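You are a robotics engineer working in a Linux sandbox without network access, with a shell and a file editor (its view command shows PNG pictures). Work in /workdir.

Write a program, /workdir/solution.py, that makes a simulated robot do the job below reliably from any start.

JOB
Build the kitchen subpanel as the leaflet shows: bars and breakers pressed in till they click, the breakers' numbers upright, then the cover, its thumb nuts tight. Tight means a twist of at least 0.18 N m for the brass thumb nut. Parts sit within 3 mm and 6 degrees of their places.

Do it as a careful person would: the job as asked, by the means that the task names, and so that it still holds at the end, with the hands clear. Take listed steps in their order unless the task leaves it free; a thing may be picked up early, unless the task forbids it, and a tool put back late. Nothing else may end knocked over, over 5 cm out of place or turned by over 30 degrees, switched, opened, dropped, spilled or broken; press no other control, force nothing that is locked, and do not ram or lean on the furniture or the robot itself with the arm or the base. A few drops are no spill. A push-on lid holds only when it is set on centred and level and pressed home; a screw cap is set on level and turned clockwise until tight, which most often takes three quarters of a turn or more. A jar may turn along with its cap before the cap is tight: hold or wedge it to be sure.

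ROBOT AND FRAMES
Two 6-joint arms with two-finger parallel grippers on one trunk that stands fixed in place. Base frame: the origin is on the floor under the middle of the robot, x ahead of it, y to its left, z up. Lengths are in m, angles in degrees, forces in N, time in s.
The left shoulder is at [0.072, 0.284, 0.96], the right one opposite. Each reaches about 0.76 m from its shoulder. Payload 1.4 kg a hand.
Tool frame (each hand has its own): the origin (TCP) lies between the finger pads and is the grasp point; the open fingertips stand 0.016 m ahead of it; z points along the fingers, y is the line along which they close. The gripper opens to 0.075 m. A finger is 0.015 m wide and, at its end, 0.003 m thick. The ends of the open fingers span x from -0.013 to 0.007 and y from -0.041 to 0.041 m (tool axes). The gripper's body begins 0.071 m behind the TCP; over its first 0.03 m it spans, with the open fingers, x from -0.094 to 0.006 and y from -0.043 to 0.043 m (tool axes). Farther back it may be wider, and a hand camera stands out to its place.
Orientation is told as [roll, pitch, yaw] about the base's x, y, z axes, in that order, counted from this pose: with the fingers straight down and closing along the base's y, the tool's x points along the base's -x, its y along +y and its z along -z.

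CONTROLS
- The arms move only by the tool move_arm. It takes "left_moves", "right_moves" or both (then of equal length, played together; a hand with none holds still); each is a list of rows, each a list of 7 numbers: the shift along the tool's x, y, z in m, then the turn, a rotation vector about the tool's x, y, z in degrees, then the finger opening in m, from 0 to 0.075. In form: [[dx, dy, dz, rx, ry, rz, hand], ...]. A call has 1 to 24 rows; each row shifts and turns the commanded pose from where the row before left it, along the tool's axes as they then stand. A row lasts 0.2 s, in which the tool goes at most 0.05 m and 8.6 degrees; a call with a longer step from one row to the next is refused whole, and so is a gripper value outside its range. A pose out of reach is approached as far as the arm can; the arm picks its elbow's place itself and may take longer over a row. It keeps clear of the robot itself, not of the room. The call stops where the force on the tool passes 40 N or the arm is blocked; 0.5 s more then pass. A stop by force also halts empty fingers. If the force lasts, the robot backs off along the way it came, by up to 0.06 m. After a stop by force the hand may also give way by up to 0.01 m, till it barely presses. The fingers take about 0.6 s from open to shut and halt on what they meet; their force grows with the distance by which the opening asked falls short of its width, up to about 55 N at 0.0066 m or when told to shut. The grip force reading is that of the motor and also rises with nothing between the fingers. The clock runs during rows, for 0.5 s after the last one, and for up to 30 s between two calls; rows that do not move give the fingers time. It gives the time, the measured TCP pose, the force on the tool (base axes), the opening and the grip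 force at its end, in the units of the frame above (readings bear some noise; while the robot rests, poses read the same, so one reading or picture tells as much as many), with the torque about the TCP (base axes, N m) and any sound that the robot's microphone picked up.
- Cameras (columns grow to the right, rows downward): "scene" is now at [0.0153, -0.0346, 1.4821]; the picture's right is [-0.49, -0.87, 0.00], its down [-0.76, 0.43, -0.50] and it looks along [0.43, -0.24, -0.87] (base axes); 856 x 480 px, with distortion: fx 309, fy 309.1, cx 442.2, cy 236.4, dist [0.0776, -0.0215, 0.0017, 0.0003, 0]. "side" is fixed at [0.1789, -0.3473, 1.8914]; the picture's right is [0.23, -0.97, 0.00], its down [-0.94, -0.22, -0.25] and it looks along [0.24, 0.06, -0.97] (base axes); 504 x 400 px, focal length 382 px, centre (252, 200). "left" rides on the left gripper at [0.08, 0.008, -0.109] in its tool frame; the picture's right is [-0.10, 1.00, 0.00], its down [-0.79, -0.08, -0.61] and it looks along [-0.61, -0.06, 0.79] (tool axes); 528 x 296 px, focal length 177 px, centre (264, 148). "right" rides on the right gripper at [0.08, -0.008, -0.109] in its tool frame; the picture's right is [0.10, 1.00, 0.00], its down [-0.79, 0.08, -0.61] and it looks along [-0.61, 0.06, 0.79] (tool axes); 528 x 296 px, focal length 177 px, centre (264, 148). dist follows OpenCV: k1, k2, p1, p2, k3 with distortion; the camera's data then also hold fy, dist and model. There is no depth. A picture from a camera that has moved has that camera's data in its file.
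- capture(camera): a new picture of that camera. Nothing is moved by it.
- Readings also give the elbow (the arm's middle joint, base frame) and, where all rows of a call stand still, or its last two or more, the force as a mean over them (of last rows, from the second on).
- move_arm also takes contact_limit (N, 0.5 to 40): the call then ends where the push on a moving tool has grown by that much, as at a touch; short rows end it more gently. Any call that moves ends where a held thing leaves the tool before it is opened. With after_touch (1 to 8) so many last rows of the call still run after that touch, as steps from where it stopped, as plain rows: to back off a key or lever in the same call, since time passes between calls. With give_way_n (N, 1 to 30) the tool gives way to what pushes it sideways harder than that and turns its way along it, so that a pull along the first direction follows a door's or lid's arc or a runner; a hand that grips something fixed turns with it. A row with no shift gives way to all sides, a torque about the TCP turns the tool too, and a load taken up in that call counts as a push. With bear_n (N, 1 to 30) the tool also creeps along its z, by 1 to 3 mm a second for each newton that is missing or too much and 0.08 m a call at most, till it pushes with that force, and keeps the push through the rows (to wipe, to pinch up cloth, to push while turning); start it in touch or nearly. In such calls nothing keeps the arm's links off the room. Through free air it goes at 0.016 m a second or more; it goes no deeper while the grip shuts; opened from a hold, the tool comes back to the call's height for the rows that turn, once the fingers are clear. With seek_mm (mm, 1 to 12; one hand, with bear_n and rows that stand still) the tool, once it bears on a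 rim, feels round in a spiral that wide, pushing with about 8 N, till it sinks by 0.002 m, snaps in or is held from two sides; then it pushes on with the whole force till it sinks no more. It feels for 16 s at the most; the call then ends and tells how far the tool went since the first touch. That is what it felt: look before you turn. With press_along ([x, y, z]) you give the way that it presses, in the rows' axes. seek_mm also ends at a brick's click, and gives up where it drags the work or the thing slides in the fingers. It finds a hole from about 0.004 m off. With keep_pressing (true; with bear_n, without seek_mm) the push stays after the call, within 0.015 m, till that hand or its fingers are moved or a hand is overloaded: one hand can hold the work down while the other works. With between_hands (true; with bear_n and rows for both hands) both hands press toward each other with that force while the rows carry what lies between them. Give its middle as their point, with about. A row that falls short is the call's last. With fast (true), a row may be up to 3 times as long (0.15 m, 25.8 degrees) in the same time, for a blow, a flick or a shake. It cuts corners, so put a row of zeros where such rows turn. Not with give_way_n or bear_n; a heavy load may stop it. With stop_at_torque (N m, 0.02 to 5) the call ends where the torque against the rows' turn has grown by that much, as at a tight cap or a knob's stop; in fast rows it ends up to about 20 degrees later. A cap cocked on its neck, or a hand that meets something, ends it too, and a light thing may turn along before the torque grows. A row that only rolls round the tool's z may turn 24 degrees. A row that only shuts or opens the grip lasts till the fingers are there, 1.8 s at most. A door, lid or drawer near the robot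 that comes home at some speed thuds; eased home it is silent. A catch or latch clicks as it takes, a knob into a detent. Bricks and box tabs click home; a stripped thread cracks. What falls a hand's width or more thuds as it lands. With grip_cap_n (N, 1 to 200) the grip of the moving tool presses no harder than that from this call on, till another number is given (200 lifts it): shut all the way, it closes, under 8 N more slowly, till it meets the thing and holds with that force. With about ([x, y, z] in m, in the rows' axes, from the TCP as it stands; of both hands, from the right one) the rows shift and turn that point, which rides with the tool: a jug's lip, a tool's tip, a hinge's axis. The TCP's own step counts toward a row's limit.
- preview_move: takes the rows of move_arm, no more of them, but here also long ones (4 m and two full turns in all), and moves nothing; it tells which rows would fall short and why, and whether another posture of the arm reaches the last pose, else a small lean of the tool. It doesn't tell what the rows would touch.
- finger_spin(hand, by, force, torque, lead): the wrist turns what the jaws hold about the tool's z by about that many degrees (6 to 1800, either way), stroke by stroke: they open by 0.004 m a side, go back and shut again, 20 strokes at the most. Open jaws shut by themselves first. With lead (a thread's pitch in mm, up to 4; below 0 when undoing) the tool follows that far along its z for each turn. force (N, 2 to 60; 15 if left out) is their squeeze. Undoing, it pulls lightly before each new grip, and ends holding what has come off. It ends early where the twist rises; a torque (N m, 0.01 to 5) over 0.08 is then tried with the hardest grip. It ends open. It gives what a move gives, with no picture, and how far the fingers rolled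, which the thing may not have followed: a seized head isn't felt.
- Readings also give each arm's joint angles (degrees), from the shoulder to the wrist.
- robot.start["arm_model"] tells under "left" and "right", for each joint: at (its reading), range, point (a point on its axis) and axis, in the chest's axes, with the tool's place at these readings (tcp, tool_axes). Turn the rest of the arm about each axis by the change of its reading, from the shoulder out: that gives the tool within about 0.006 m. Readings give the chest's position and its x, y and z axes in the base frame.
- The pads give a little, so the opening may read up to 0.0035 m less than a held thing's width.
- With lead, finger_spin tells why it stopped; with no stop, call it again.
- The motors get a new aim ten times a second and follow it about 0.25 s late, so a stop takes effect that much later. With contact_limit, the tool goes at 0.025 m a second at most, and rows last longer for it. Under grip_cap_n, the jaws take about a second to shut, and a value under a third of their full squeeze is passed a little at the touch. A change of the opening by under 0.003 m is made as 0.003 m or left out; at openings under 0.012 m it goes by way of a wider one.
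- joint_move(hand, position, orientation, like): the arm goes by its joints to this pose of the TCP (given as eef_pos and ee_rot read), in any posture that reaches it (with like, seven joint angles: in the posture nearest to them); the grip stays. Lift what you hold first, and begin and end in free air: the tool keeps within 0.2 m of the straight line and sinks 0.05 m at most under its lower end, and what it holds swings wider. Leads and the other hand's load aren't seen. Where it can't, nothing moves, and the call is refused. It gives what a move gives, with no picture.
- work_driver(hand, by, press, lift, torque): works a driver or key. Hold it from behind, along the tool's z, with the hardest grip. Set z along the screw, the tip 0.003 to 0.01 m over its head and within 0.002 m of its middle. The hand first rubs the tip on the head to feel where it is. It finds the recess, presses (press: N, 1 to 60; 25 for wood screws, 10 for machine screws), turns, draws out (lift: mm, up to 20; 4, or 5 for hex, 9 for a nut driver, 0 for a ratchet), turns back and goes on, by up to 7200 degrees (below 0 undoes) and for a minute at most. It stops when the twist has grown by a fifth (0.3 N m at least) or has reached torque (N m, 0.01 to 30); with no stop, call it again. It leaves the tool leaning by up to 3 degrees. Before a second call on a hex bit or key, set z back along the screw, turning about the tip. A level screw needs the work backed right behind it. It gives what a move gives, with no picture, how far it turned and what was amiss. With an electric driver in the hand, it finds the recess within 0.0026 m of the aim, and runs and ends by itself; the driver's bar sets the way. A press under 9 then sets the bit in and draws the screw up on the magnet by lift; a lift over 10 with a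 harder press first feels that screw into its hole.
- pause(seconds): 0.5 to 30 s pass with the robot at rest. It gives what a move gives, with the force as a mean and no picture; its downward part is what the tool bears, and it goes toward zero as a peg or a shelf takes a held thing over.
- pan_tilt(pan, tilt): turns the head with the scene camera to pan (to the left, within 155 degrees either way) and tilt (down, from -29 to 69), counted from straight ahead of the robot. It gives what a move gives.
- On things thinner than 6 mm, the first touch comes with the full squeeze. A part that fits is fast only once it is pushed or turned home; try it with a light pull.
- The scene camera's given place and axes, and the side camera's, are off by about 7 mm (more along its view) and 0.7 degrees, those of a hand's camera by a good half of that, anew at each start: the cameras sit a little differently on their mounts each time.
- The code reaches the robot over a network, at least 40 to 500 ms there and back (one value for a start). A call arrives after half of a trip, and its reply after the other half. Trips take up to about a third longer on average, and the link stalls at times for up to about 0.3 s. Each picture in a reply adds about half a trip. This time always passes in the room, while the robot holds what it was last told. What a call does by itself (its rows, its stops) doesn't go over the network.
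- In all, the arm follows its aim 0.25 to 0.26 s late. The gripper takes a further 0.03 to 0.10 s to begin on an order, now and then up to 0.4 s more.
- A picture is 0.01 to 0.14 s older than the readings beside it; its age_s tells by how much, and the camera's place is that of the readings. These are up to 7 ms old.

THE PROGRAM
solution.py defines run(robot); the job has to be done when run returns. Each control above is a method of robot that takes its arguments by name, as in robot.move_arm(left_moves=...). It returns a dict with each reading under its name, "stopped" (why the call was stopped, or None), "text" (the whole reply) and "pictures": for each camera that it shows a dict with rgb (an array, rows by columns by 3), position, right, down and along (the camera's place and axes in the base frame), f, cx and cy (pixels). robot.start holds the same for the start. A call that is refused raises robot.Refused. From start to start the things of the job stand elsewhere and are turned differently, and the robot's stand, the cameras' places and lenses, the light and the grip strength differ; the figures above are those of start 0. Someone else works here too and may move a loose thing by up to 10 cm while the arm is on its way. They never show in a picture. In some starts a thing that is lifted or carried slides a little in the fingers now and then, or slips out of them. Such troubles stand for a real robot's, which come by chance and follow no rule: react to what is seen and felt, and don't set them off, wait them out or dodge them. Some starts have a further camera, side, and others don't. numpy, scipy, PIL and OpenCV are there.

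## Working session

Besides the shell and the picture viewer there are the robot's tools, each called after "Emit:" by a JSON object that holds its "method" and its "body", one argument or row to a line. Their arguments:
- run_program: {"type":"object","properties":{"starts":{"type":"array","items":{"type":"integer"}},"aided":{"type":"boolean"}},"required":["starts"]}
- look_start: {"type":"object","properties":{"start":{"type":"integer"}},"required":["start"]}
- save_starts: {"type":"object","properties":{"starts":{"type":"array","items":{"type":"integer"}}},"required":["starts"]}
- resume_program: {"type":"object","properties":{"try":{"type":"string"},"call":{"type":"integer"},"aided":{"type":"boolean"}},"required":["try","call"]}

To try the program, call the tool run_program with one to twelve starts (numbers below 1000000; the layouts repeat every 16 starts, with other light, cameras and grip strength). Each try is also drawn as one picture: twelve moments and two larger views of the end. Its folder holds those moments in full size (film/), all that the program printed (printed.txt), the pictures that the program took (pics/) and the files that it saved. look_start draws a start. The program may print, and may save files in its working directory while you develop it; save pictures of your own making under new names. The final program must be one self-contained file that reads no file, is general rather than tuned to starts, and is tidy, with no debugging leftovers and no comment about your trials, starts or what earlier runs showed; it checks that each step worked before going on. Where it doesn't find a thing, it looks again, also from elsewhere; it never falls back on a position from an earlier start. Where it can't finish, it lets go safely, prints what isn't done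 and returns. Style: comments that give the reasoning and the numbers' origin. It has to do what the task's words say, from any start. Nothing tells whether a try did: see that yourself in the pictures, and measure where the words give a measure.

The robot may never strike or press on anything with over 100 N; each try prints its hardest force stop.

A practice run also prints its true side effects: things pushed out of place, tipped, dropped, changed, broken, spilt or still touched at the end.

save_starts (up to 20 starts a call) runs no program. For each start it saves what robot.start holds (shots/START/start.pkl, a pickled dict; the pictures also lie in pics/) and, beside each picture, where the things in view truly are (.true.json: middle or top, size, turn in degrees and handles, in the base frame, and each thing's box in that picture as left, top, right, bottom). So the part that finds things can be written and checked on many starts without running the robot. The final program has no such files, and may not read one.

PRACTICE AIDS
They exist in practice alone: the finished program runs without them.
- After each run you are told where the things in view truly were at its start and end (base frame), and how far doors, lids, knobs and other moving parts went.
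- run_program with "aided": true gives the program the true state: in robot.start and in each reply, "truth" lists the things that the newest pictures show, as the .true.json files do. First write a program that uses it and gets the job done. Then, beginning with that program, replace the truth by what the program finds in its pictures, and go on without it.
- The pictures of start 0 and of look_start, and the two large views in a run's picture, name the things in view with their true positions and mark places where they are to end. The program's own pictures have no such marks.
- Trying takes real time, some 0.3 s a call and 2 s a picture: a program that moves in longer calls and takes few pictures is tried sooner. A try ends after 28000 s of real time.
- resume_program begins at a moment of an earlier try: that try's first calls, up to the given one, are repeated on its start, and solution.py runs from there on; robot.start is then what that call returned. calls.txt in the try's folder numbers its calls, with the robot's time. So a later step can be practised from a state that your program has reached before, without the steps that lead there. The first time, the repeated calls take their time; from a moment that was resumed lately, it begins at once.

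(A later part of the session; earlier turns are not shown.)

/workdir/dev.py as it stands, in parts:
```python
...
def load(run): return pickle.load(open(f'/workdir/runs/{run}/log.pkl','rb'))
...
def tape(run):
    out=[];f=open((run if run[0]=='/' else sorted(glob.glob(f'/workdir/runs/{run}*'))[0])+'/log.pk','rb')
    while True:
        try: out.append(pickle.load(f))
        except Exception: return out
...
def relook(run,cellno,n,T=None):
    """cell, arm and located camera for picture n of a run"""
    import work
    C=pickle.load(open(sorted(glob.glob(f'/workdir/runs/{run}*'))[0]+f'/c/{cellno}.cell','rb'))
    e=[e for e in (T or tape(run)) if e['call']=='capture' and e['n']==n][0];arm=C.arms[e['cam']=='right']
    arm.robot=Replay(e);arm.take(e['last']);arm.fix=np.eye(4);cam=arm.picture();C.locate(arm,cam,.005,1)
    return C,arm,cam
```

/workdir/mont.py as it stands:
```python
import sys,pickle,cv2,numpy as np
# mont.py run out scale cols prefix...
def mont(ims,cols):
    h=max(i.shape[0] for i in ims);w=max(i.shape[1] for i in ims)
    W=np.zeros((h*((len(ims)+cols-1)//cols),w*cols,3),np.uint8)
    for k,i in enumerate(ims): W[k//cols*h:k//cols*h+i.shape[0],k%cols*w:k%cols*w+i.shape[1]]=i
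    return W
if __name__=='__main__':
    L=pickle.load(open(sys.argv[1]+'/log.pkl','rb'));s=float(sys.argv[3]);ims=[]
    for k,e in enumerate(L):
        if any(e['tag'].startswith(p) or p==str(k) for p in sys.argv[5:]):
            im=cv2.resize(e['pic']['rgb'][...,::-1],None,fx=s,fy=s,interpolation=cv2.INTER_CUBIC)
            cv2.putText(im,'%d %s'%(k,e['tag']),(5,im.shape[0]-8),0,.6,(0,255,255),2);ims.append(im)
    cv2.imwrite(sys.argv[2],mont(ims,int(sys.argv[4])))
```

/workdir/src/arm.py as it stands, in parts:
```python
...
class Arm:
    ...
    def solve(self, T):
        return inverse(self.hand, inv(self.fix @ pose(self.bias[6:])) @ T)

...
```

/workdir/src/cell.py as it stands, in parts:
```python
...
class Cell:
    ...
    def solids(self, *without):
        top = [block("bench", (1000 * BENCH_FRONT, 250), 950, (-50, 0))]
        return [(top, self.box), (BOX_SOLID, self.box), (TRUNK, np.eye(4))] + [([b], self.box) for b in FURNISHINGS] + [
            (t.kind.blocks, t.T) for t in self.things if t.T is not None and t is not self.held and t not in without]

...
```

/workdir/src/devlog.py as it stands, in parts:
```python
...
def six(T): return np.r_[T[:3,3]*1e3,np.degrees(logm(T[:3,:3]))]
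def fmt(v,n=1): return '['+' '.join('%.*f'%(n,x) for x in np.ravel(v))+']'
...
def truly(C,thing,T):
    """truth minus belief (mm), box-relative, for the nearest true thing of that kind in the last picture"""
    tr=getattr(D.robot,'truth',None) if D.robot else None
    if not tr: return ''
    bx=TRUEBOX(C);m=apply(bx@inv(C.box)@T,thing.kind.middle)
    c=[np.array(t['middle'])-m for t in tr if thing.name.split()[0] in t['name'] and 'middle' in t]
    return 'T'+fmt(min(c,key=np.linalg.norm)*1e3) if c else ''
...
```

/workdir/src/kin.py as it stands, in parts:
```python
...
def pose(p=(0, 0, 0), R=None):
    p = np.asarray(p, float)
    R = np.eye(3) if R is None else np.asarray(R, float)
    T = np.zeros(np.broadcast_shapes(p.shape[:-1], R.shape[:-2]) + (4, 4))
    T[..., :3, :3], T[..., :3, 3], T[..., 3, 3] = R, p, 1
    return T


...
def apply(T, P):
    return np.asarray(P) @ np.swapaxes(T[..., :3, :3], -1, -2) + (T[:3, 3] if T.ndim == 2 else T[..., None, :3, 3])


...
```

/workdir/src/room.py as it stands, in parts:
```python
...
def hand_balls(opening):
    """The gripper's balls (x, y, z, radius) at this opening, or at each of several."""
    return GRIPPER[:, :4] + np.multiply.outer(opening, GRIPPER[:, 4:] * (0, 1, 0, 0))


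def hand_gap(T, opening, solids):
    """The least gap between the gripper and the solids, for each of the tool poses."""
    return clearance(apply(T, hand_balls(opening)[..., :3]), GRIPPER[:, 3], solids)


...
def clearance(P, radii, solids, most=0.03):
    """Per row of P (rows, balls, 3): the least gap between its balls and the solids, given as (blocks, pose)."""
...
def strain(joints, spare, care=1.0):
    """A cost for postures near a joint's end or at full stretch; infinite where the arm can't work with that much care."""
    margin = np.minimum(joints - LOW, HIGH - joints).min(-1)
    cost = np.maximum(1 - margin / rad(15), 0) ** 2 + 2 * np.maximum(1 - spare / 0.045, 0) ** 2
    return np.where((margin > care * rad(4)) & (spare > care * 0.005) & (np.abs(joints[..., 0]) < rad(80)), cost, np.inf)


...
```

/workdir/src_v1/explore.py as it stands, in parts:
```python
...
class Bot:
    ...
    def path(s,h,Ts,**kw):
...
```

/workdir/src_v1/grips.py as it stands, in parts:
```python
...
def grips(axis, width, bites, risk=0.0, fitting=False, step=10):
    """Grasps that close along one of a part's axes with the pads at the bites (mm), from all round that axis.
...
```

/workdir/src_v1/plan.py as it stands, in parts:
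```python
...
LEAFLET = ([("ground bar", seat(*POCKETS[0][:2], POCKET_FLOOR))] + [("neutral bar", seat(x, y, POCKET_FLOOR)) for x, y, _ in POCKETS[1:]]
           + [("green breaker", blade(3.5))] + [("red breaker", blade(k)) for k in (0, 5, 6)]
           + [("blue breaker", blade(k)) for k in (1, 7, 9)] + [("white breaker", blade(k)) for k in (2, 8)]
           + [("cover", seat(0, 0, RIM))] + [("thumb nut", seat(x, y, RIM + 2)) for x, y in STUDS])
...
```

View /workdir/v/a.png

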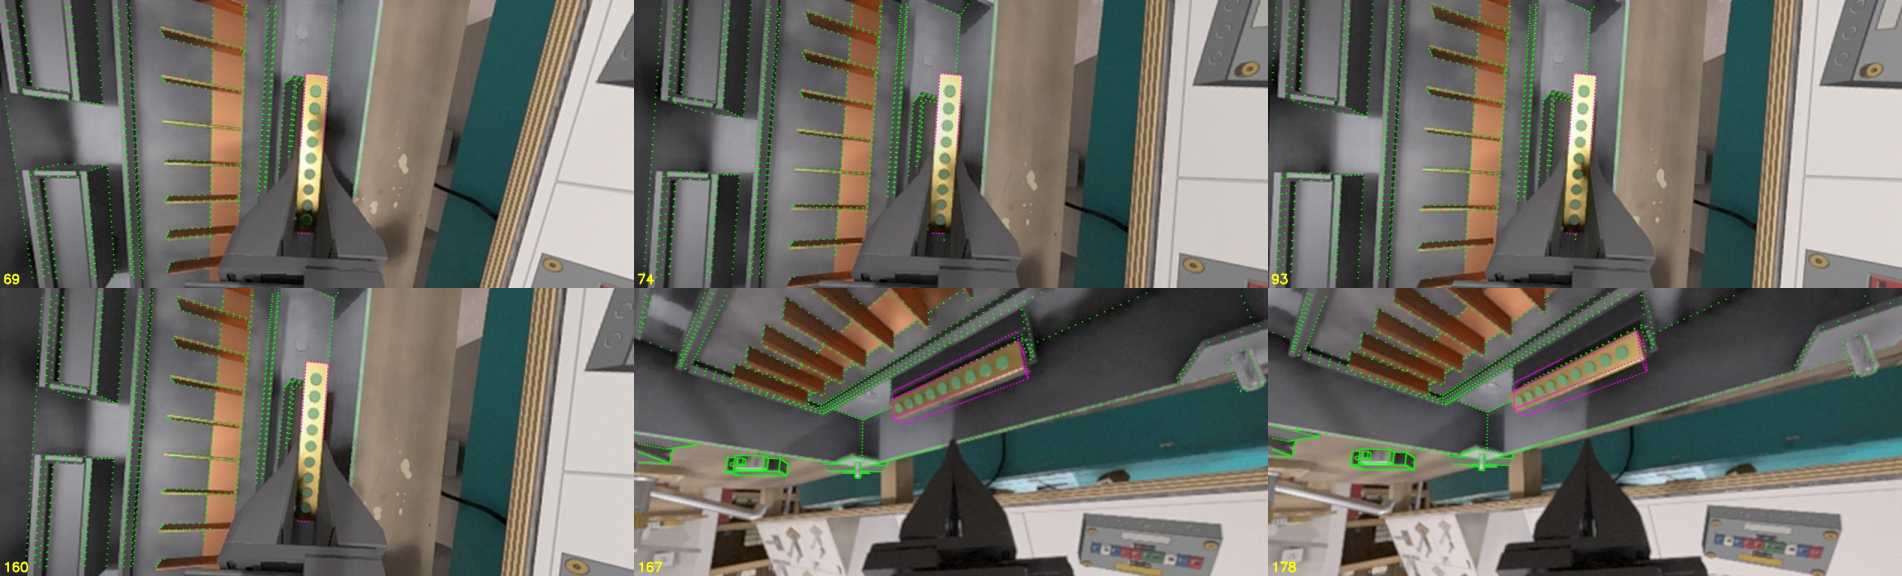

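View /workdir/runs/026_start12/film/07_187s.png

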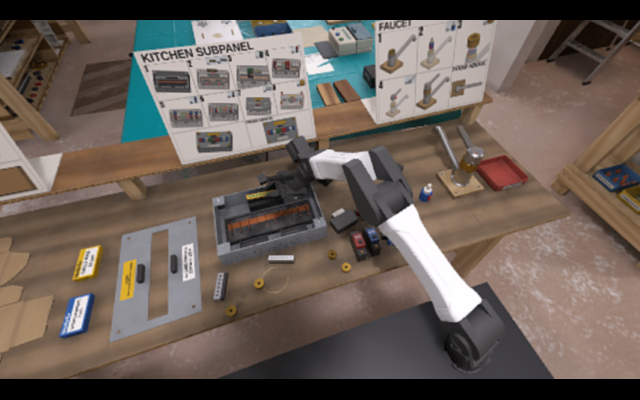

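```bash
cd /workdir && cat tr.py; python tr.py 026 68 96 | cut -c1-200
```

```text
import sys;sys.path[:0]=['/workdir/src','/workdir']
import dev
from devlog import *
def trace(run):
    cmd={};out=[]
    for e in dev.tape(run):
        if e['call']!='move_arm': continue
        r=e['r'];h='left' if 'left_moves' in e['kw'] else 'right';M=np.array(e['kw'][h+'_moves']);T=tool_pose(r,h)
        if h not in cmd or r['stopped']: cmd[h]=T
        else:
            for m in M: cmd[h]=cmd[h]@pose(m[:3],expm(rad(m[3:6])))
        out.append((e['n'],h,len(M),inverse(h,cmd[h])[0],inverse(h,T)[0],cmd[h],T,r))
    return out
if __name__=='__main__':
    last={}
    for n,h,k,c,q,C,T,r in trace(sys.argv[1]):
        if int(sys.argv[2])<=n<=int(sys.argv[3]) and h in last:
            print(n,h[0],k,'dcmd',fmt(np.degrees(c-last[h][0]),2),'dq',fmt(np.degrees(q-last[h][1]),2),'lag',fmt(np.degrees(c-q),2),'dp',fmt((T-last[h][2])[:3,3]*1e3),'q',fmt(np.degrees(q),0) if k>6 else '')
        last[h]=(c,q,T)
def jac(h,q):
    F=chain(h,q);p=F[-1][:3,3];ax=[F[k][:3,a] for k,a in enumerate((2,1,1,1,0,2))]
    return np.array([np.r_[np.cross(a,p-F[k][:3,3]),a] for k,a in enumerate(ax)]).T
def taus(R): return np.array([jac(r[1],r[4]).T@np.r_[r[7][r[1]+'_ft_force'],r[7][r[1]+'_torque']] for r in R])
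68 r 20 dcmd [59.38 50.70 -101.60 82.43 10.18 -114.02] dq [59.04 50.02 -102.72 82.95 9.37 -113.05] lag [-0.10 0.85 0.23 -1.50 1.21 -0.36] dp [258.5 504.2 -16.8] q [19 68 -36 -60 20 -108]
70 r 2 dcmd [-2.64 2.45 -0.27 -3.63 8.75 -0.07] dq [-2.19 2.13 -0.34 -4.02 9.17 -0.26] lag [-0.55 1.17 0.31 -1.11 0.80 -0.17] dp [4.1 -1.0 2.8] q 
71 r 2 dcmd [-0.41 0.79 -0.06 -0.47 1.02 -0.01] dq [-0.19 0.03 0.31 -0.94 0.86 -0.30] lag [-0.77 1.93 -0.06 -0.64 0.95 0.13] dp [1.0 0.0 1.3] q 
72 r 2 dcmd [-0.18 0.71 -0.03 0.02 -0.00 0.00] dq [-0.14 0.52 -1.21 1.19 0.64 0.08] lag [-0.80 2.12 1.11 -1.81 0.31 0.05] dp [0.0 -0.1 0.7] q 
73 r 2 dcmd [0.01 0.66 -0.06 0.03 -0.77 0.44] dq [-0.01 -0.10 0.36 -0.31 0.02 0.06] lag [-0.78 2.88 0.69 -1.46 -0.49 0.44] dp [-0.4 -0.2 -0.5] q 
75 r 2 dcmd [-0.00 0.74 -0.08 0.03 -0.90 0.53] dq [0.01 0.22 -0.49 0.53 -0.25 0.17] lag [-0.80 3.40 1.10 -1.95 -1.13 0.80] dp [0.2 -0.3 -0.9] q 
76 r 1 dcmd [0.31 -2.66 -0.76 0.89 1.57 -0.80] dq [-0.00 -0.19 0.06 0.03 0.26 -0.17] lag [-0.49 0.93 0.27 -1.09 0.18 0.17] dp [-0.1 0.5 2.1] q 
78 r 2 dcmd [0.01 0.03 1.65 -1.46 -0.86 -0.61] dq [0.06 -0.36 1.04 -1.28 -0.33 -0.38] lag [-0.54 1.31 0.88 -1.27 -0.35 -0.06] dp [0.6 0.0 -0.6] q 
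79 r 2 dcmd [-0.00 0.72 -0.05 0.02 -0.56 1.42] dq [0.03 -0.11 0.38 -0.31 -0.10 0.52] lag [-0.57 2.14 0.45 -0.94 -0.81 0.83] dp [-0.8 0.0 -0.8] q 
80 r 1 dcmd [0.07 -1.35 -0.28 0.03 1.25 -0.75] dq [-0.04 -0.21 0.24 -0.24 0.18 -0.09] lag [-0.46 1.01 -0.07 -0.67 0.26 0.16] dp [0.2 0.0 1.6] q 
82 r 2 dcmd [0.01 0.03 1.82 -1.62 -0.84 -1.03] dq [-0.00 -0.14 0.61 -1.01 -0.08 -0.58] lag [-0.45 1.19 1.14 -1.27 -0.50 -0.29] dp [1.1 0.0 -0.2] q 
83 r 2 dcmd [-0.00 0.03 1.39 -0.89 -0.72 -0.13] dq [0.09 -0.67 1.68 -1.92 -0.39 -0.21] lag [-0.54 1.88 0.85 -0.23 -0.83 -0.21] dp [0.2 0.1 0.0] q 
84 r 1 dcmd [0.02 -1.05 -0.71 -0.37 1.32 -0.02] dq [0.01 0.09 -0.37 0.52 0.13 -0.01] lag [-0.52 0.74 0.51 -1.12 0.36 -0.22] dp [-0.3 0.3 0.5] q 
86 r 2 dcmd [0.01 0.02 1.35 -0.96 -0.78 -0.47] dq [0.00 -0.38 1.06 -1.38 -0.26 -0.42] lag [-0.52 1.14 0.81 -0.70 -0.16 -0.26] dp [0.9 -0.4 0.0] q 
87 r 2 dcmd [0.00 1.25 -1.85 2.63 -0.40 1.13] dq [-0.01 0.32 -0.72 1.06 -0.01 0.81] lag [-0.51 2.07 -0.32 0.87 -0.55 0.06] dp [-1.1 -0.3 -1.4] q 
88 r 1 dcmd [-0.00 -1.28 0.14 -1.47 0.99 -0.06] dq [-0.02 0.07 -0.54 0.44 0.10 -0.04] lag [-0.48 0.72 0.35 -1.04 0.34 0.03] dp [0.9 0.2 1.8] q 
90 r 7 dcmd [0.03 2.82 -0.18 0.10 -0.01 0.01] dq [0.02 0.41 -0.46 0.38 0.01 -0.00] lag [-0.48 3.13 0.64 -1.32 0.32 0.04] dp [-0.3 0.2 -2.2] q [17 70 -34 -68 30 -109]
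91 r 6 dcmd [0.07 1.60 0.62 2.89 -1.81 0.18] dq [0.05 0.02 0.07 0.14 -0.41 0.10] lag [-0.47 4.70 1.20 1.43 -1.08 0.12] dp [-0.4 -0.4 -1.7] q 
92 r 2 dcmd [-0.04 -3.91 -0.99 -2.06 1.53 -0.11] dq [0.02 -0.26 0.04 -0.03 0.07 0.16] lag [-0.53 1.05 0.17 -0.59 0.38 -0.14] dp [0.3 0.5 2.6] q 
94 r 1 dcmd [0.40 1.11 -2.28 2.95 -0.84 0.56] dq [0.21 0.88 -2.18 2.67 -0.57 0.36] lag [-0.34 1.28 0.07 -0.31 0.10 0.05] dp [-0.8 0.9 -2.3] q 
95 r 2 dcmd [0.00 0.00 -0.00 0.88 -0.53 -0.67] dq [-0.06 0.09 -0.31 0.41 -0.09 0.03] lag [-0.27 1.19 0.38 0.16 -0.33 -0.65] dp [0.4 -0.8 0.0] q 
96 r 2 dcmd [0.00 0.00 -0.00 0.79 -0.42 -0.08] dq [0.07 -0.04 0.19 -0.24 -0.43 -0.39] lag [-0.34 1.24 0.19 1.19 -0.32 -0.33] dp [0.6 -0.1 -0.9] q 
```

```bash
cd /workdir && cat src/room.py src/hand.py src/grips.py src/parts.py
```

```text
from arm import *

BENCH = 0.73
# What stands round the box on the bench, as keep-out volumes in the box's frame: the shelf with its leaflets and posts,
# the bottle, the tap, the cartons.
FURNISHINGS = [block("bench", (200, 450), 950, (88, 450)), block("bench", (200, 250), (-265, -220), (0, 90)),
               block("bench", (200, 250), (355, 400), (0, 90)), block("bench", (-80, -40), (-520, -480), (0, 74)),
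               block("bench", (-100, 20), (-700, -580), (0, 20)), block("bench", (-70, 160), (-670, -610), (0, 175)),
               block("bench", (-170, 85), (465, 530), (0, 28))]
BENCH_FRONT = -0.245
# The robot's own platform and mast, in the base frame.
TRUNK = [block("bench", (-200, 130), 400, (0, 950)), block("bench", (-100, 50), 50, (950, 1600))]
BOX_SOLID = frame("steel", 100, 150, (0, RIM), 3) + [block("steel", 80, 135, (0, 27.5))] + [
    b for x, y in STUDS for b in (block("steel", (x - 15, x + 15), (y - 15, y + 15), (RIM - 2, RIM)), disc("tin", x, y, 3, (RIM, 78)))]


def gripper_balls():
    """Balls that fill the shut gripper: x, y, z, radius (tool frame), and the share of the opening by which each moves."""
    balls = []
    for z in np.array([14.6, 11, 7, 1, -7, -16, -27, -40, -53]) / 1000:
        x1, thick = (np.interp(-z, -FINGER[:, 0], FINGER[:, k]) for k in (2, 3))
        # What a finger touches things with is its convex hull, whose back edge runs straight from tip to root.
        x0, r = np.interp(-z, (-0.016, 0.052), (-0.006, -0.092)), thick / 2
        for side in (-1, 1):
            xs = np.linspace(x0 + 1.4 * r, x1 - r, int((x1 - x0 - thick) / max(0.009, 1.7 * r)) + 2)
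            balls += [(x, side * r, z, r, side / 2) for x in xs]
            balls += [(x0 + 0.004, side * y, z, 0.0025, side / 2) for y in (0.0025, thick - 0.0025) if r > 0.004]
    # The body, its motor, the wrist and the camera on its stick, each with 3 mm to spare: they are placed less exactly.
    balls += [(x, y, -0.086, 0.019, 0) for x in (-0.079, -0.056, -0.032, -0.009) for y in (-0.028, 0, 0.028)]
    balls += [(x, y, z, 0.007, 0) for x in (-0.091, 0.003) for y in (-0.041, 0.041) for z in (-0.074, -0.098)]
    balls += [(-CRANK, 0, -0.125, 0.04, 0), (-CRANK, 0, -HAND, 0.043, 0), (0.08, 0, -0.112, 0.025, 0),
              (0.048, 0, -0.12, 0.018, 0), (0.015, 0, -0.12, 0.018, 0)]
    return np.array(balls)


GRIPPER = gripper_balls()


def hand_balls(opening):
    """The gripper's balls (x, y, z, radius) at this opening, or at each of several."""
    return GRIPPER[:, :4] + np.multiply.outer(opening, GRIPPER[:, 4:] * (0, 1, 0, 0))


def hand_gap(T, opening, solids):
    """The least gap between the gripper and the solids, for each of the tool poses."""
    return clearance(apply(T, hand_balls(opening)[..., :3]), GRIPPER[:, 3], solids)


def up(T, height):
    return pose((0, 0, height)) @ T


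def back(T, distance):
    return T @ pose((0, 0, -distance))


def skin(shape):
    """Points (as balls) over a held thing's bounding box."""
    ticks = [np.linspace(a, b, int((b - a) / 0.025) + 2) for a, b in zip(shape.low, shape.high)]
    P = np.stack(np.meshgrid(*ticks), -1).reshape(-1, 3)
    return np.c_[P, np.zeros(len(P))]


def clearance(P, radii, solids, most=0.03):
    """Per row of P (rows, balls, 3): the least gap between its balls and the solids, given as (blocks, pose)."""
    flat, r = P.reshape(-1, 3).astype(np.float32), np.tile(radii.astype(np.float32), len(P))
    gap = np.full(len(flat), most, np.float32)
    x, y, z = (np.ascontiguousarray(flat[:, k]) for k in range(3))
    sole, wide = z - r - most, radii.max() + most
    for blocks, T in solids:
        lo, hi = np.array([b[0] for b in blocks]), np.array([b[1] for b in blocks])
        mid, half = apply(T, (lo.min(0) + hi.max(0)) / 2), np.abs(T[:3, :3]) @ (hi.max(0) - lo.min(0)) / 2
        near = np.nonzero((sole < mid[2] + half[2]) & (np.abs(y - np.float32(mid[1])) < half[1] + wide))[0]
        near = near[np.abs(x[near] - mid[0]) < half[0] + r[near] + most]
        if len(near):
            Q = apply(inv(T), flat[near]).T.astype(np.float32)
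            least = gap[near] + r[near]
            for a, b in zip(lo.astype(np.float32), hi.astype(np.float32)):
                d = np.maximum(a[:, None] - Q, Q - b[:, None])
                least = np.minimum(least, np.sqrt((np.maximum(d, 0) ** 2).sum(0)) + np.minimum(d.max(0), 0))
            gap[near] = least - r[near]
    return gap.reshape(P.shape[:2]).min(1)


def link_balls(arm, joints):
    """Centres of balls of 0.04 m round the forearm and the wrist's first link."""
    frames = chain(arm.hand, joints)
    elbow, knuckle, wrist = (frames[k][..., :3, 3] + arm.bias[6:] for k in (2, 3, 4))
    return np.stack([elbow, (elbow + knuckle) / 2, (elbow + 3 * knuckle) / 4, knuckle, (knuckle + wrist) / 2], -2)


def strain(joints, spare, care=1.0):
    """A cost for postures near a joint's end or at full stretch; infinite where the arm can't work with that much care."""
    margin = np.minimum(joints - LOW, HIGH - joints).min(-1)
    cost = np.maximum(1 - margin / rad(15), 0) ** 2 + 2 * np.maximum(1 - spare / 0.045, 0) ** 2
    return np.where((margin > care * rad(4)) & (spare > care * 0.005) & (np.abs(joints[..., 0]) < rad(80)), cost, np.inf)


def route(arm, goal, solids, balls):
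    """Joint waypoints to the goal that keep the balls (tool frame) and the links clear, or None."""
    start, best = arm.joints(), (np.inf, None)

    def lifted(q, height):
        """The posture straight above; drawn in where that is beyond the reach, and tilted where the wrist ends."""
        T, inward = up(arm.place(q), height), -np.array([np.cos(q[0]), np.sin(q[0]), 0])
        for _ in range(3):
            T = pose(inward * max(min(0.02, height / 4) - arm.solve(T)[1], 0)) @ T
        return np.clip(arm.solve(T)[0], np.minimum(LOW + rad(4), q), np.maximum(HIGH - rad(4), q))

    def gaps(way):
        P = apply(arm.place(way), balls[:, :3])
        return P, np.minimum(clearance(P, balls[:, 3], solids), clearance(link_balls(arm, way), np.full(5, 0.04), solids))

    lifts = (0, 0.025, 0.05, 0.08, 0.12, 0.17, 0.25)
    for a, b in sorted(((a, b) for a in lifts for b in lifts), key=sum):
        if 5 * (a + b) >= best[0]:
            break
        marks = [start] + [lifted(q, by) for q, by in ((start, a), (goal, b)) if by] + [goal]
        way = np.concatenate([np.linspace(p, q, int(np.abs(q - p).max() / 0.03) + 2) for p, q in zip(marks, marks[1:])])
        P, gap = gaps(way)
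        # 25 mm of room are wanted, since the arm trails its command; the ends may be as tight as they are.
        gone = np.r_[0, np.cumsum(np.linalg.norm(np.diff(P, axis=0), axis=2).max(1))]
        short = (np.minimum(np.minimum(gap[0] + 0.2 * gone, gap[-1] + 0.2 * (gone[-1] - gone)), 0.025) - gap).max()
        if gap.min() > min(gap[0], gap[-1], 0.008) - 0.001 and 5 * (a + b) + 200 * short < best[0]:
            best = 5 * (a + b) + 200 * short, marks[1:]
    return best[1]
from edges import *

# A finger from tip to root: z, its x span and its thickness (tool axes, m), measured in pictures of the gripper.
FINGER = np.array([(16, -6, 5.5, 2.6), (5, -15.5, 6, 4.4), (-10, -29, 6, 7.8), (-25, -42, 6, 12.8), (-45, -62, 6, 22),
                   (-58, -80, 6, 29), (-72, -94, 6, 29)]) / 1000
# A finger's outline as its own camera sees it: up the inner edge, over the tip, down the outer edge (x, y from the pad, z).
OUTLINE = np.array([(-42.2, 1.8, -25), (-28.7, 0.8, -10), (-15.4, 0, 5), (-5.8, 0, 15), (4.4, 0.2, 16), (5.5, 2.5, 15.5),
                    (5.6, 4.3, 6), (4.6, 7.3, -8), (5.8, 12.6, -25)]) / 1000


def mount(hand):
    """The hand camera's nominal pose in the tool frame."""
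    s = 1 if hand == "right" else -1
    u, _, v = np.linalg.svd([[0.0975 * s, -0.787, -0.6093], [0.9952, 0.077 * s, 0.0597 * s], [0, -0.612, 0.7908]])
    return pose((0.08, -0.008 * s, -0.109), u @ v)


def hide_gripper(cam, to_tool, width):
    """Marks the pixels that the gripper covers in its own camera's picture."""
    mask, back = np.zeros((cam.h, cam.w), np.uint8), inv(to_tool)
    solids = [[(x, y, z) for x in (-0.094, 0.006) for y in (-0.045, 0.045) for z in (-0.068, -0.1)],
              [(x, y, z) for x in (-0.094, 0.006) for y in (-width / 2 - 0.029, 0.047 - width / 2) for z in (-0.058, -0.072)]]
    for side in (-1, 1):
        rings = [[(x, side * (width / 2 + y), z) for x in (x0, x1) for y in (0, thick)] for z, x0, x1, thick in FINGER]
        solids += [a + b for a, b in zip(rings, rings[1:])]
    for corners in solids:
        cv2.fillConvexPoly(mask, cv2.convexHull(cam.pixels(apply(back, corners)).round().astype(np.int32)), 1)
    mask[235:] = 1
    cam.hidden = cv2.dilate(mask, np.ones((5, 5), np.uint8)).astype(np.float32)


def true_mount(hand, cams, width):
    """The camera's true pose in the tool frame. The fingers are what stays put and dark over its pictures."""
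    grey = np.sort([cam.rgb.mean(2, dtype=np.float32) for cam in cams], 0)[len(cams) // 2:].mean(0)
    along = np.array([np.linspace(a, b, 11) for a, b in zip(OUTLINE, OUTLINE[1:])]) + (0, width / 2, 0)
    P, ahead = along[:, 1::2].reshape(-1, 3), along[:, 2::2].reshape(-1, 3)
    P, tangent = np.r_[P, P * (1, -1, 1)], np.r_[ahead - P, (P - ahead) * (1, -1, 1)] * 0.01
    nominal, x, spread = mount(hand), np.zeros(6), np.array([0.004] * 3 + [0.003] * 3)

    def pixels(points, x):
        return cams[0].pixels(apply(inv(nominal @ twist(x)), points))

    normal = (pixels(P + tangent, x) - pixels(P, x))[:, ::-1] * (1, -1)
    normal /= np.linalg.norm(normal, axis=1, keepdims=True)
    # First the best of all shifts up to 13 mm, on a blurred picture; then least squares on the sharp one.
    shifts = np.stack(np.meshgrid(*[np.arange(-9, 10) * 0.0015] * 3), -1).reshape(-1, 1, 3)
    uv, soft = cams[0].pixels(apply(inv(nominal), P) - shifts), cv2.GaussianBlur(np.log(grey + 20), (0, 0), 1.2)
    x[:3] = shifts[np.tanh(3 * (sample(soft, uv + 1.5 * normal) - sample(soft, uv - 1.5 * normal))).sum(1).argmax(), 0]
    for reach in (3, 2, 2, 2):
        uv, s = pixels(P, x), np.arange(-reach, reach + 0.1, 0.25)
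        at = uv[:, None] + s[:, None] * normal[:, None]
        rise = sample(grey, at + 0.7 * normal[:, None]) - sample(grey, at - 0.7 * normal[:, None])
        top = np.maximum(rise - 0.5 * rise.max(1, keepdims=True), 0)
        miss = (top * s).sum(1) / (top.sum(1) + 1e-9)
        w = np.clip(rise.max(1) / 20, 0, 1) ** 2 / (0.5 ** 2 + miss ** 2)
        J = np.array([((pixels(P, x + 1e-5 * e) - uv) * normal).sum(1) / 1e-5 for e in np.eye(6)]).T
        x += np.linalg.solve(J.T @ (J * w[:, None]) + np.diag(spread ** -2), J.T @ (w * miss) - x / spread ** 2)
    return nominal @ twist(x)
from room import *

# The place on a pad that grips: the middle of its last 10 mm.
PAD = np.array([-0.001, 0, 0.011])
FINGERS = GRIPPER[(GRIPPER[:, 4] != 0) & (GRIPPER[:, 2] > 0)]


def grips(axis, width, bites, risk=0.0, fitting=False, step=10):
    """Grasps that close along one of a part's axes with the pads at the bites (mm), from all round that axis.

    Each is (tool pose in the part's frame, width, risk, whether the part may be fitted with it).
    For fitting, a bite's height is that of the fingers' lowest point, since that is what must clear the neighbours."""
    y, first = np.eye(3)[axis], -np.eye(3)[0 if axis == 2 else 2]
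    turns = [np.c_[np.cross(s * y, z), s * y, z] for z in rot(axis, rad(np.arange(0, 360, step))) @ first for s in (1, -1)]
    tools = [pose(np.array(bite) / 1000 - R @ PAD, R) for bite in bites for R in turns]
    if fitting:
        tools = [up(T, -(((FINGERS[:, :3] - PAD) @ T[2, :3]) - FINGERS[:, 3]).min()) for T in tools if T[2, 2] < -0.45]
    return [(T, width / 1000, risk, fitting) for T in tools]


class Kind:
    """A kind of part: its shape, the ways it rests on the bench, and the ways to hold it."""

    def __init__(self, blocks, rests, grasps, alike=1, step=0.002):
        self.shape = shape = Shape(blocks, step)
        self.blocks = [b for b in blocks if b[1][2] - b[0][2] > 0.001]
        self.middle, self.size = (shape.low + shape.high) / 2, shape.high - shape.low
        self.rests = np.array([pose((0, 0, np.abs(R[2]) @ self.size / 2) - R @ self.middle, R) for R, _ in rests])
        self.fees = np.array([fee for _, fee in rests])
        self.turns = pose((0, 0, 0), rot(2, np.arange(alike) * 2 * np.pi / alike))
        tools, widths, risks, final = (np.array(v) for v in zip(*grasps))
        # With the jaws 2.5 mm off the part's faces, all else of the part has to be 2 mm from the gripper.
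        keep = hand_gap(tools, widths + 0.005, [(self.blocks, np.eye(4))]) > 0.002
        keep &= np.any([self.above_bench(T, tools, widths) for T in self.rests], 0)
        self.tools, self.widths, self.risks, self.final = tools[keep], widths[keep], risks[keep], final[keep]

    @staticmethod
    def above_bench(T, tools, widths):
        """Which grasps of a part resting at T point downward and keep the gripper off the bench."""
        tools = T @ tools
        return ((apply(tools, hand_balls(widths)[..., :3])[..., 2] - GRIPPER[:, 3]).min(1) > 0.0015) & (tools[:, 2, 2] < -0.2)


# Ways to rest, each with the planner's fee for putting a part down so (infinite: it is only found so).
UPRIGHT = [(np.eye(3), 0.0)]
ON_SIDE = [(rot(0, rad(a)), 0.0) for a in (90, -90)]


def breaker(paint, poles):
    width, sides = poles * PITCH - 0.8, (0,) if poles == 1 else (-13, 0, 13)
    # Fitted by the number's half of the nose, shallow enough that the neighbours stop the fingers only 10 mm short.
    grasps = grips(1, width, [(7, 0, 51)], 0, True) + grips(1, width, [(x, 0, 32) for x in (-25, 25)], 0.2, step=15)
    grasps += grips(0, 40, [(0, y, 54.5) for y in sides], 0.1)
    grasps += grips(2, 44.3, [(x, y, 22.15) for x in (-31, 31) for y in sides], 0.2)
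    return Kind(breaker_blocks(paint, poles), UPRIGHT + ON_SIDE + [(rot(1, rad(a)), 0.2) for a in (90, -90)], grasps)


def bar(paint, half):
    grasps = grips(0, 14, [(0, 0, 10)], 0, True) + grips(0, 14, [(0, s * half / 2, 10) for s in (-1, 1)], 0.3, True)
    grasps += grips(0, 14, [(0, s * half / 2, 11.5) for s in (-1, 1)], 0.1)
    grasps += grips(2, 23, [(x, s * 0.6 * half, 11.5) for x in (-2.5, 2.5) for s in (-1, 0, 1)], 0.1)
    if half < 36:
        grasps += grips(1, 2 * half, [(x, 0, 14) for x in (-2.5, 2.5)], 0.8)
    rests = UPRIGHT + [(rot(1, rad(a)), 0.0) for a in (90, -90)] + [(rot(0, rad(a)), 0.5) for a in (90, -90)]
    return Kind(bar_blocks(paint, half), rests, grasps, 2)


KINDS = {"ground bar": bar("brass", 50), "neutral bar": bar("tin", 35), "green breaker": breaker("green", 2),
         **{paint + " breaker": breaker(paint, 1) for paint in ("red", "blue", "white")},
         "cover": Kind(cover_blocks(), UPRIGHT, grips(0, 11, [(x, 0, 5) for x in (-40, 40)], 0, True, 5), step=0.004),
         "thumb nut": Kind(nut_blocks(), UPRIGHT, grips(1, 26, [(0, 0, 3.5)], 0, True, 5), 24, 0.0015)}
from hand import *

# The box, measured in close pictures (mm). Its frame: middle of its foot, x away from the robot, y to the left.
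PITCH, TRAY_FLOOR, POCKET_FLOOR, RIM = 25.4, 14, 24, 62
STUDS = [(x, y) for x in (82, -82) for y in (132, -132)]
POCKETS = [(68, 0, 50), (-68, 58, 35), (-68, -58, 35)]  # middle, and half the length of its bar


def box_blocks():
    blocks = frame("steel", 100, 150, (0, RIM), 3)
    blocks += [block("floor", 97, 147, (0, 3)), block("black", 43, 131.6, (3, TRAY_FLOOR))]
    blocks += frame("black", 43, 131.6, (TRAY_FLOOR, 17.5), 4.4) + frame("black", 43, 131.6, (17.5, 20.3), 0.6)
    for x, y in STUDS:
        sx, sy = np.sign(x), np.sign(y)
        blocks += [block("steel", (67 * sx, 97 * sx), (117 * sy, 147 * sy), (RIM - 2, RIM)), disc("tin", x, y, 2.8, (RIM, 78))]
    for x, y, half in POCKETS:
        xs, ys = (x - 10.8, x + 10.8), (y - half - 4, y + half + 4)
        blocks += [block("black", xs, ys, (3, POCKET_FLOOR))]
        blocks += frame("black", xs, ys, (POCKET_FLOOR, 24.6), 3.3) + frame("black", xs, ys, (24.6, 27.5), 0.6)
    blocks += [block("copper", (3.8, 24.2), 125.4, (TRAY_FLOOR, TRAY_FLOOR + 0.3))]
    return blocks + [block("copper", 22.5, (y - 0.8, y + 0.8), (TRAY_FLOOR, 26.7)) for y in (np.arange(10) - 4.5) * PITCH]


BOX = Shape(box_blocks(), 0.004)


def breaker_blocks(paint, poles):
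    """A breaker in its own frame: middle of its foot, x from the toggle towards the number."""
    half, toggle = poles * PITCH / 2 - 0.4, 5.3 + (poles - 1) * PITCH / 2
    return [block("body", 38, half, (0, 44.3)), block(paint, 20, half, (44.3, 60.3)),
            block("black", (-12.8, -5.6), toggle, (60.3, 68.3))] + [
        disc("brass", -29, (k - (poles - 1) / 2) * PITCH, 3.5, (44.3, 44.8)) for k in range(poles)]


def bar_blocks(paint, half):
    return [block("black", 7, half, (0, 7)), block(paint, 7, half, (7, 23))]


def cover_blocks():
    blocks = [block("steel", (22.3 * s, 100 * s), 150, (0, 2)) for s in (-1, 1)]
    blocks += [block("steel", 22.3, (128.7 * s, 150 * s), (0, 2)) for s in (-1, 1)]
    blocks += [block("body", (34.5 * s, 45.5 * s), 24.5, (2, 19.5)) for s in (-1, 1)]
    blocks += [block("yellow", (58, 88), 55, (2, 2.1)), block("white", (-88, -58), 55, (2, 2.1))]
    return blocks + [disc("bench", x, y, 3.8, (2, 2.1)) for x, y in STUDS]


def nut_blocks():
    return [disc("brass", 0, 0, 13, (0, 15)), disc("hole", 0, 0, 2.7, (15, 15.1))]
```

```bash
cd /workdir && cat dev.py; python - <<'E'
import cv2
im=cv2.imread('runs/026_start12/film/07_187s.png')[120:280,200:420]
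im2=cv2.imread('runs/026_start12/film/05_158s.png')[120:280,200:420]
import numpy as np
cv2.imwrite('v/a.png',np.hstack([cv2.resize(i,None,fx=4,fy=4,interpolation=cv2.INTER_CUBIC) for i in (im,im2)]))
E
```

```text
import sys,pickle,time
sys.path.insert(0,'/workdir/src')
from parts import *
from mont import mont
np.set_printoptions(precision=4,suppress=True,linewidth=170)
def load(run): return pickle.load(open(f'/workdir/runs/{run}/log.pkl','rb'))
def camof(e,grow=7):
    c=Camera(e['pic']);h=e['cam']
    if h in('left','right'):
        hide_gripper(c,mount(h),e['last'][h+'_gripper_width']);c.hidden=cv2.dilate(c.hidden,np.ones((grow,grow)))
    return c
def draw(c,e,s=2,crop=None,miss=None,g=.65,label=''):
    l,t,r,b=crop or (0,0,c.w,c.h)
    im=cv2.resize(c.rgb[t:b,l:r,::-1],None,fx=s,fy=s,interpolation=cv2.INTER_CUBIC);im=(255*(im/255.)**g).astype('uint8')
    for i,u in enumerate(e.uv if e is not None else []):
        col=(0,255,0) if miss is None or miss[i] else (255,0,255)
        cv2.circle(im,tuple(((u-(l,t)+.5)*s*8-4).round().astype(int)),6,col,-1,cv2.LINE_AA,3)
    cv2.putText(im,label,(5,im.shape[0]-8),0,.6,(0,255,255),2)
    return im
def good(f): return (np.abs(f.miss)<1)&(f.weight>.15)
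def refine(make,G,views,fixed=(),rounds=4,step=.003,prior=2.,reach=2.5,others=None):
    """views: list of [cam,T] ; make(G)->blocks ; adjusts params and camera poses"""
    keys=[k for k in G if k not in fixed];G=dict(G)
    for it in range(rounds):
        B=make(G);S=Shape(B,step);d=[]
        for k in keys:
            B2=make({**G,k:G[k]+.01});d.append((np.array([b[0] for b in B2])-S.lo,np.array([b[1] for b in B2])-S.hi))
        H=np.eye(len(keys))/prior**2;g=np.zeros(len(keys));sh=[]
        for c,T in views:
            f=Fit(c,[(S,T)],[0],[],np.diag([.002]*3+[.01]*3),T[2,3]-.2 if others else .73,wide=False)
            if f.count<30: continue
            e=Edges(c,[(S,T)],[0],T[2,3]-.2 if others else .73);J=e.slopes([0]);off,cl=e.peaks(reach if it<rounds-2 else 1.5)
            u=(e.P-S.lo[e.owner])/(S.hi-S.lo)[e.owner]
            Jp=np.stack([((a[e.owner]*(1-u)+b[e.owner]*u)*J[:,6:9]).sum(1)/.01 for a,b in d],1)
            w=cl/(1+(off/(1.5 if it<rounds-2 else .7))**2);Jc=J[:,:6]
            M=np.linalg.inv(Jc.T@(Jc*w[:,None])+np.eye(6)*1e2);X=Jp.T@(Jc*w[:,None])
            H+=Jp.T@(Jp*w[:,None])-X@M@X.T;g+=Jp.T@(w*off)-X@M@(Jc.T@(w*off));sh.append(f.share[0])
        dx=np.linalg.solve(H,g)
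        for k,v in zip(keys,dx): G[k]=round(G[k]+float(v),2)
    print(np.mean(sh),G);print({k:round(float(s),2) for k,s in zip(keys,np.sqrt(np.diag(np.linalg.inv(H)))) if s>.15})
    return G
import glob
def runof(start,k=-1): return sorted(glob.glob(f'/workdir/runs/*_start{start}'))[k]
def tape(run):
    out=[];f=open((run if run[0]=='/' else sorted(glob.glob(f'/workdir/runs/{run}*'))[0])+'/log.pk','rb')
    while True:
        try: out.append(pickle.load(f))
        except Exception: return out
class Replay:
    def __init__(s,e): s.e=e
    def capture(s,camera): return dict(pictures={camera:s.e['pic']})
def relook(run,cellno,n,T=None):
    """cell, arm and located camera for picture n of a run"""
    import work
    C=pickle.load(open(sorted(glob.glob(f'/workdir/runs/{run}*'))[0]+f'/c/{cellno}.cell','rb'))
    e=[e for e in (T or tape(run)) if e['call']=='capture' and e['n']==n][0];arm=C.arms[e['cam']=='right']
    arm.robot=Replay(e);arm.take(e['last']);arm.fix=np.eye(4);cam=arm.picture();C.locate(arm,cam,.005,1)
    return C,arm,cam
```

View /workdir/v/a.png

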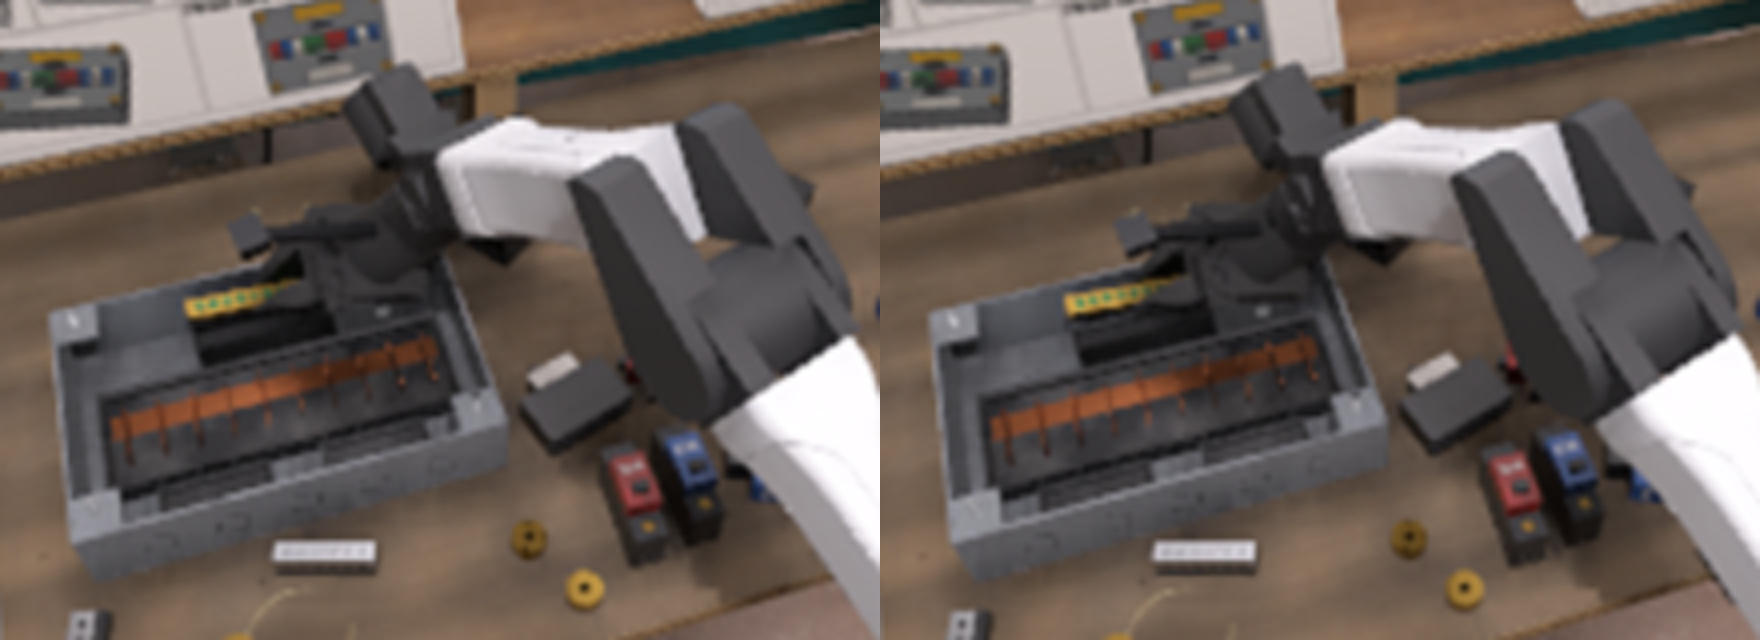

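```bash
cd /workdir && cat > t1.py <<'E'
import sys;sys.path[:0]=['/workdir/src','/workdir']
import dev
from work import *
T=dev.tape('026')
for n in (74,93,98,115,160):
    C,arm,cam=dev.relook('026',57,n,T)
    tool=arm.tool();B=hand_balls(arm.width);P=apply(inv(C.box)@tool,B[:,:3])
    g=np.array([clearance(P[k][None,None],B[k,3:4],[(BOX_SOLID,np.eye(4))])[0] for k in range(len(P))])
    o=np.argsort(g)[:4]
    print(n,fmt(six(inv(C.box)@tool)),'lean',np.degrees(np.arccos(-tool[2,2])).round(),[(fmt(B[k]*1e3,0),fmt(P[k]*1e3,0),fmt(g[k]*1e3)) for k in o])
    tr=[e for e in T if e['call']=='capture' and e['n']==n][0]['truth']
    print([ (t['centre'],t.get('tilt')) for t in tr if 'ground' in t['name']], fmt(C.box[:3,3]*1e3))
E
python t1.py; sed -i "s/np.array(t\['middle'\])/np.array(t['centre'])/; s/and 'middle' in t\]/and 'centre' in t]/" src/devlog.py
```

```text
74 [64.1 -7.3 68.6 -104.6 -118.3 -58.8] lean 42.0 [('[-79 28 -86 19]', '[82 -122 97]', '[1.4]'), ('[-88 31 -53 2]', '[96 -109 69]', '[4.3]'), ('[-74 20 -53 13]', '[83 -98 73]', '[4.4]'), ('[-73 24 -40 2]', '[91 -90 65]', '[4.6]')]
[([0.618, 0.003, 0.788], 23)] [552.2 -5.8 730.0]
93 [65.6 -7.6 67.6 -105.1 -119.1 -60.4] lean 43.0 [('[-79 28 -86 19]', '[82 -123 97]', '[1.4]'), ('[-73 24 -40 2]', '[92 -90 66]', '[4.0]'), ('[-74 20 -53 13]', '[84 -98 73]', '[4.0]'), ('[-88 9 -53 2]', '[77 -110 61]', '[4.6]')]
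[([0.62, 0.002, 0.787], 24)] [552.2 -5.8 730.0]
98 [65.8 -7.2 64.8 -106.3 -119.6 -58.1] lean 41.0 [('[-79 28 -86 19]', '[82 -122 97]', '[1.5]'), ('[-74 20 -53 13]', '[84 -98 72]', '[3.5]'), ('[-73 24 -40 2]', '[91 -90 64]', '[3.6]'), ('[-88 31 -53 2]', '[97 -110 68]', '[3.8]')]
[([0.62, 0.002, 0.784], 23)] [552.2 -5.8 730.0]
115 [65.6 -6.8 63.2 -106.8 -120.2 -57.2] lean 40.0 [('[-79 28 -86 19]', '[82 -121 97]', '[1.9]'), ('[-74 20 -53 13]', '[83 -98 72]', '[3.7]'), ('[-88 31 -53 2]', '[96 -109 68]', '[3.8]'), ('[-73 24 -40 2]', '[91 -89 64]', '[3.9]')]
[([0.62, 0.003, 0.782], 22)] [552.2 -5.8 730.0]
160 [64.6 -7.2 65.8 -105.0 -118.3 -54.0] lean 40.0 [('[-79 28 -86 19]', '[86 -121 96]', '[1.0]'), ('[-74 20 -53 13]', '[85 -98 72]', '[2.2]'), ('[-88 31 -53 2]', '[98 -109 67]', '[2.4]'), ('[-73 24 -40 2]', '[92 -89 63]', '[2.7]')]
[([0.618, 0.003, 0.785], 19)] [552.2 -5.8 730.0]
```

```bash
cd /workdir && cat > t1.py <<'E'
import sys;sys.path[:0]=['/workdir/src','/workdir']
import dev
from work import *
T=dev.tape('026')
for n in (74,81,93,98,115,139,147,160):
    C,arm,cam=dev.relook('026',57,n,T)
    tool=arm.tool()
    print(n,fmt(apply(inv(tool)@C.box,[(.082,-.132,.078),(.097,-.1,.062),(.097,-.117,.062),(.067,-.117,.062)])*1e3,0))
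E
python t1.py; cat nn.py; cat tplan.py | head -40; ls data shots | head -40
```

```text
74 [-97 21 -78 -84 29 -42 -98 29 -52 -91 1 -61]
81 [-98 21 -78 -84 29 -42 -98 29 -52 -91 1 -61]
93 [-97 20 -77 -84 28 -42 -98 28 -52 -91 0 -61]
98 [-98 21 -78 -84 28 -42 -97 29 -52 -91 1 -62]
115 [-98 21 -78 -84 29 -43 -98 29 -52 -91 1 -61]
139 [-98 22 -78 -84 29 -42 -98 29 -52 -91 1 -62]
147 [-98 21 -76 -84 30 -41 -98 30 -51 -92 1 -59]
160 [-97 18 -79 -83 28 -44 -97 28 -54 -91 -1 -61]
import sys,re,glob
# nn.py run a b [regex to drop]
run=sorted(glob.glob('runs/%s*'%sys.argv[1]))[0];a,b=int(sys.argv[2]),int(sys.argv[3]);drop=sys.argv[4] if len(sys.argv)>4 else 'saved|examine|close|align'
L=[l.rstrip() for l in open(run+'/notes.txt')]
for i,l in enumerate(L):
    w=l.split()
    if not w or not w[0].isdigit() or not a<=int(w[0])<=b or re.search(drop,l): continue
    if w[2]=='press' and i+1<len(L) and ' press ' in L[i+1]: continue
    l=re.sub(r'the arm stopped: stopped in row \d+|; the commanded pose.*| breaker|the arm was | on something outside','',l)
    print(re.sub(r' t\d+','',l,count=1)[:150])
import sys,time,os;os.environ['OPENBLAS_NUM_THREADS']='1';sys.path[:0]=['/workdir/src']
import dev,pickle
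from lab import *
def restof(k,T): return 'USSEEX'[int(np.argmax(k.rests[:,2,:3]@T[2,:3]))]
def desc(t,steps):
    k=t.kind;o=restof(k,t.T)
    for a,g,A,B in steps:
        lean=lambda T:np.degrees(np.arccos(-(T@k.tools[g])[2,2]))
        o+='-%s%s%.0f/%.0f-%s'%(a.hand[0],'xyz'[np.abs(k.tools[g][:3,1]).argmax()],lean(A),lean(B),restof(k,B))
    return o
if __name__=='__main__':
 for s in map(int,sys.argv[1:]):
    C=pickle.load(open(f'data/{s}.det','rb'));t0=time.time();out=[];n=0
    for a in C.arms: a.bias[:]=0;a.fix=np.eye(4)
    for name,S in LEAFLET:
        S=C.box@S;G,fees=goals_for(name,S)
        cand=[t for t in C.things if t.name==name and not t.home and t.T is not None]
        if not cand: continue
        res=[plan(C,t,G,fees) for t in cand];i=int(np.argmin([r[0] for r in res]));t=cand[i];c,steps=res[i]
        if steps is None:
            m=apply(inv(C.box)@t.T,t.kind.middle);far=min(np.linalg.norm(t.T[:2,3]-b[:2]) for b in BASE.values())
            free=plan(C,t,G,fees,[u for u in C.things if not u.home])[0]
            out.append('NONE %s %s at %s r%.2f free %.1f'%(name,restof(t.kind,t.T),fmt(m[:2]*1e3,0),far,free))
        else:
            n+=len(steps)
            if c-1.5*len(steps)>3.5 or len(steps)>3: out.append('%s %.1f %s'%(name,c,desc(t,steps)))
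        t.T,t.home=S,True
    print(s,'%.0fs'%(time.time()-t0),n,out,flush=True)
data:
0.cell
0.det
1.cell
1.det
10.cell
10.det
11.cell
11.det
12.cell
12.det
13.cell
13.det
14.cell
14.det
2.cell
2.det
3.cell
3.det
4.cell
4.det
5.cell
5.det
6.cell
6.det
7.cell
7.det
8.cell
8.det
9.cell
9.det
held.pk

shots:
0
1
10
11
12
13
```

```bash
cd /workdir && cat > t1.py <<'E'
import sys;sys.path[:0]=['/workdir/src','/workdir']
import dev,pickle
from work import *
for s in (12,0,4,7,9,8,14):
    C=pickle.load(open(f'data/{s}.det','rb'))
    for a in C.arms: a.bias[:]=0;a.fix=np.eye(4)
    S=C.box@LEAFLET[0][1];edge=pose((-0.007,0,0));out=[]
    gr=grips(0,14,[(0,y,z) for y in (-42,-34,-25,-12,0,12,25,34,42) for z in (10,)],0,True,5)
    tools=np.array([g[0] for g in gr])
    for tilt in range(0,37,4):
        P=S@edge@pose((0,0,0),rot(1,-rad(tilt)))@inv(edge)
        T=P@tools;gap=hand_gap(T,0.022,C.solids()[1:2]);best=(-1,)
        for a in C.arms:
            q,sp=a.solve(T);ok=np.isfinite(strain(q,np.ones(len(q))))&(gap>.004)
            if ok.any():
                k=np.where(ok,sp,-1).argmax()
                best=max(best,(sp[k],a.hand[0],apply(tools[k],PAD)[1]*1e3,np.degrees(np.arccos(-tools[k][2,2])),np.degrees(q[k,5]),gap[k]*1e3))
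        out.append('%d:%.0f(%s y%.0f l%.0f r%.0f g%.0f)'%(tilt,best[0]*1e3,*best[1:]))
    print(s,fmt(C.box[:2,3],3),' '.join(out))
E
python t1.py
```

```text
Traceback (most recent call last):
  File "/workdir/t1.py", line 18, in <module>
    out.append('%d:%.0f(%s y%.0f l%.0f r%.0f g%.0f)'%(tilt,best[0]*1e3,*best[1:]))
               ~~~~~~~~~~~~~~~~~~~~~~~~~~~~~~~~~~~~~^~~~~~~~~~~~~~~~~~~~~~~~~~~~~
TypeError: not enough arguments for format string
```

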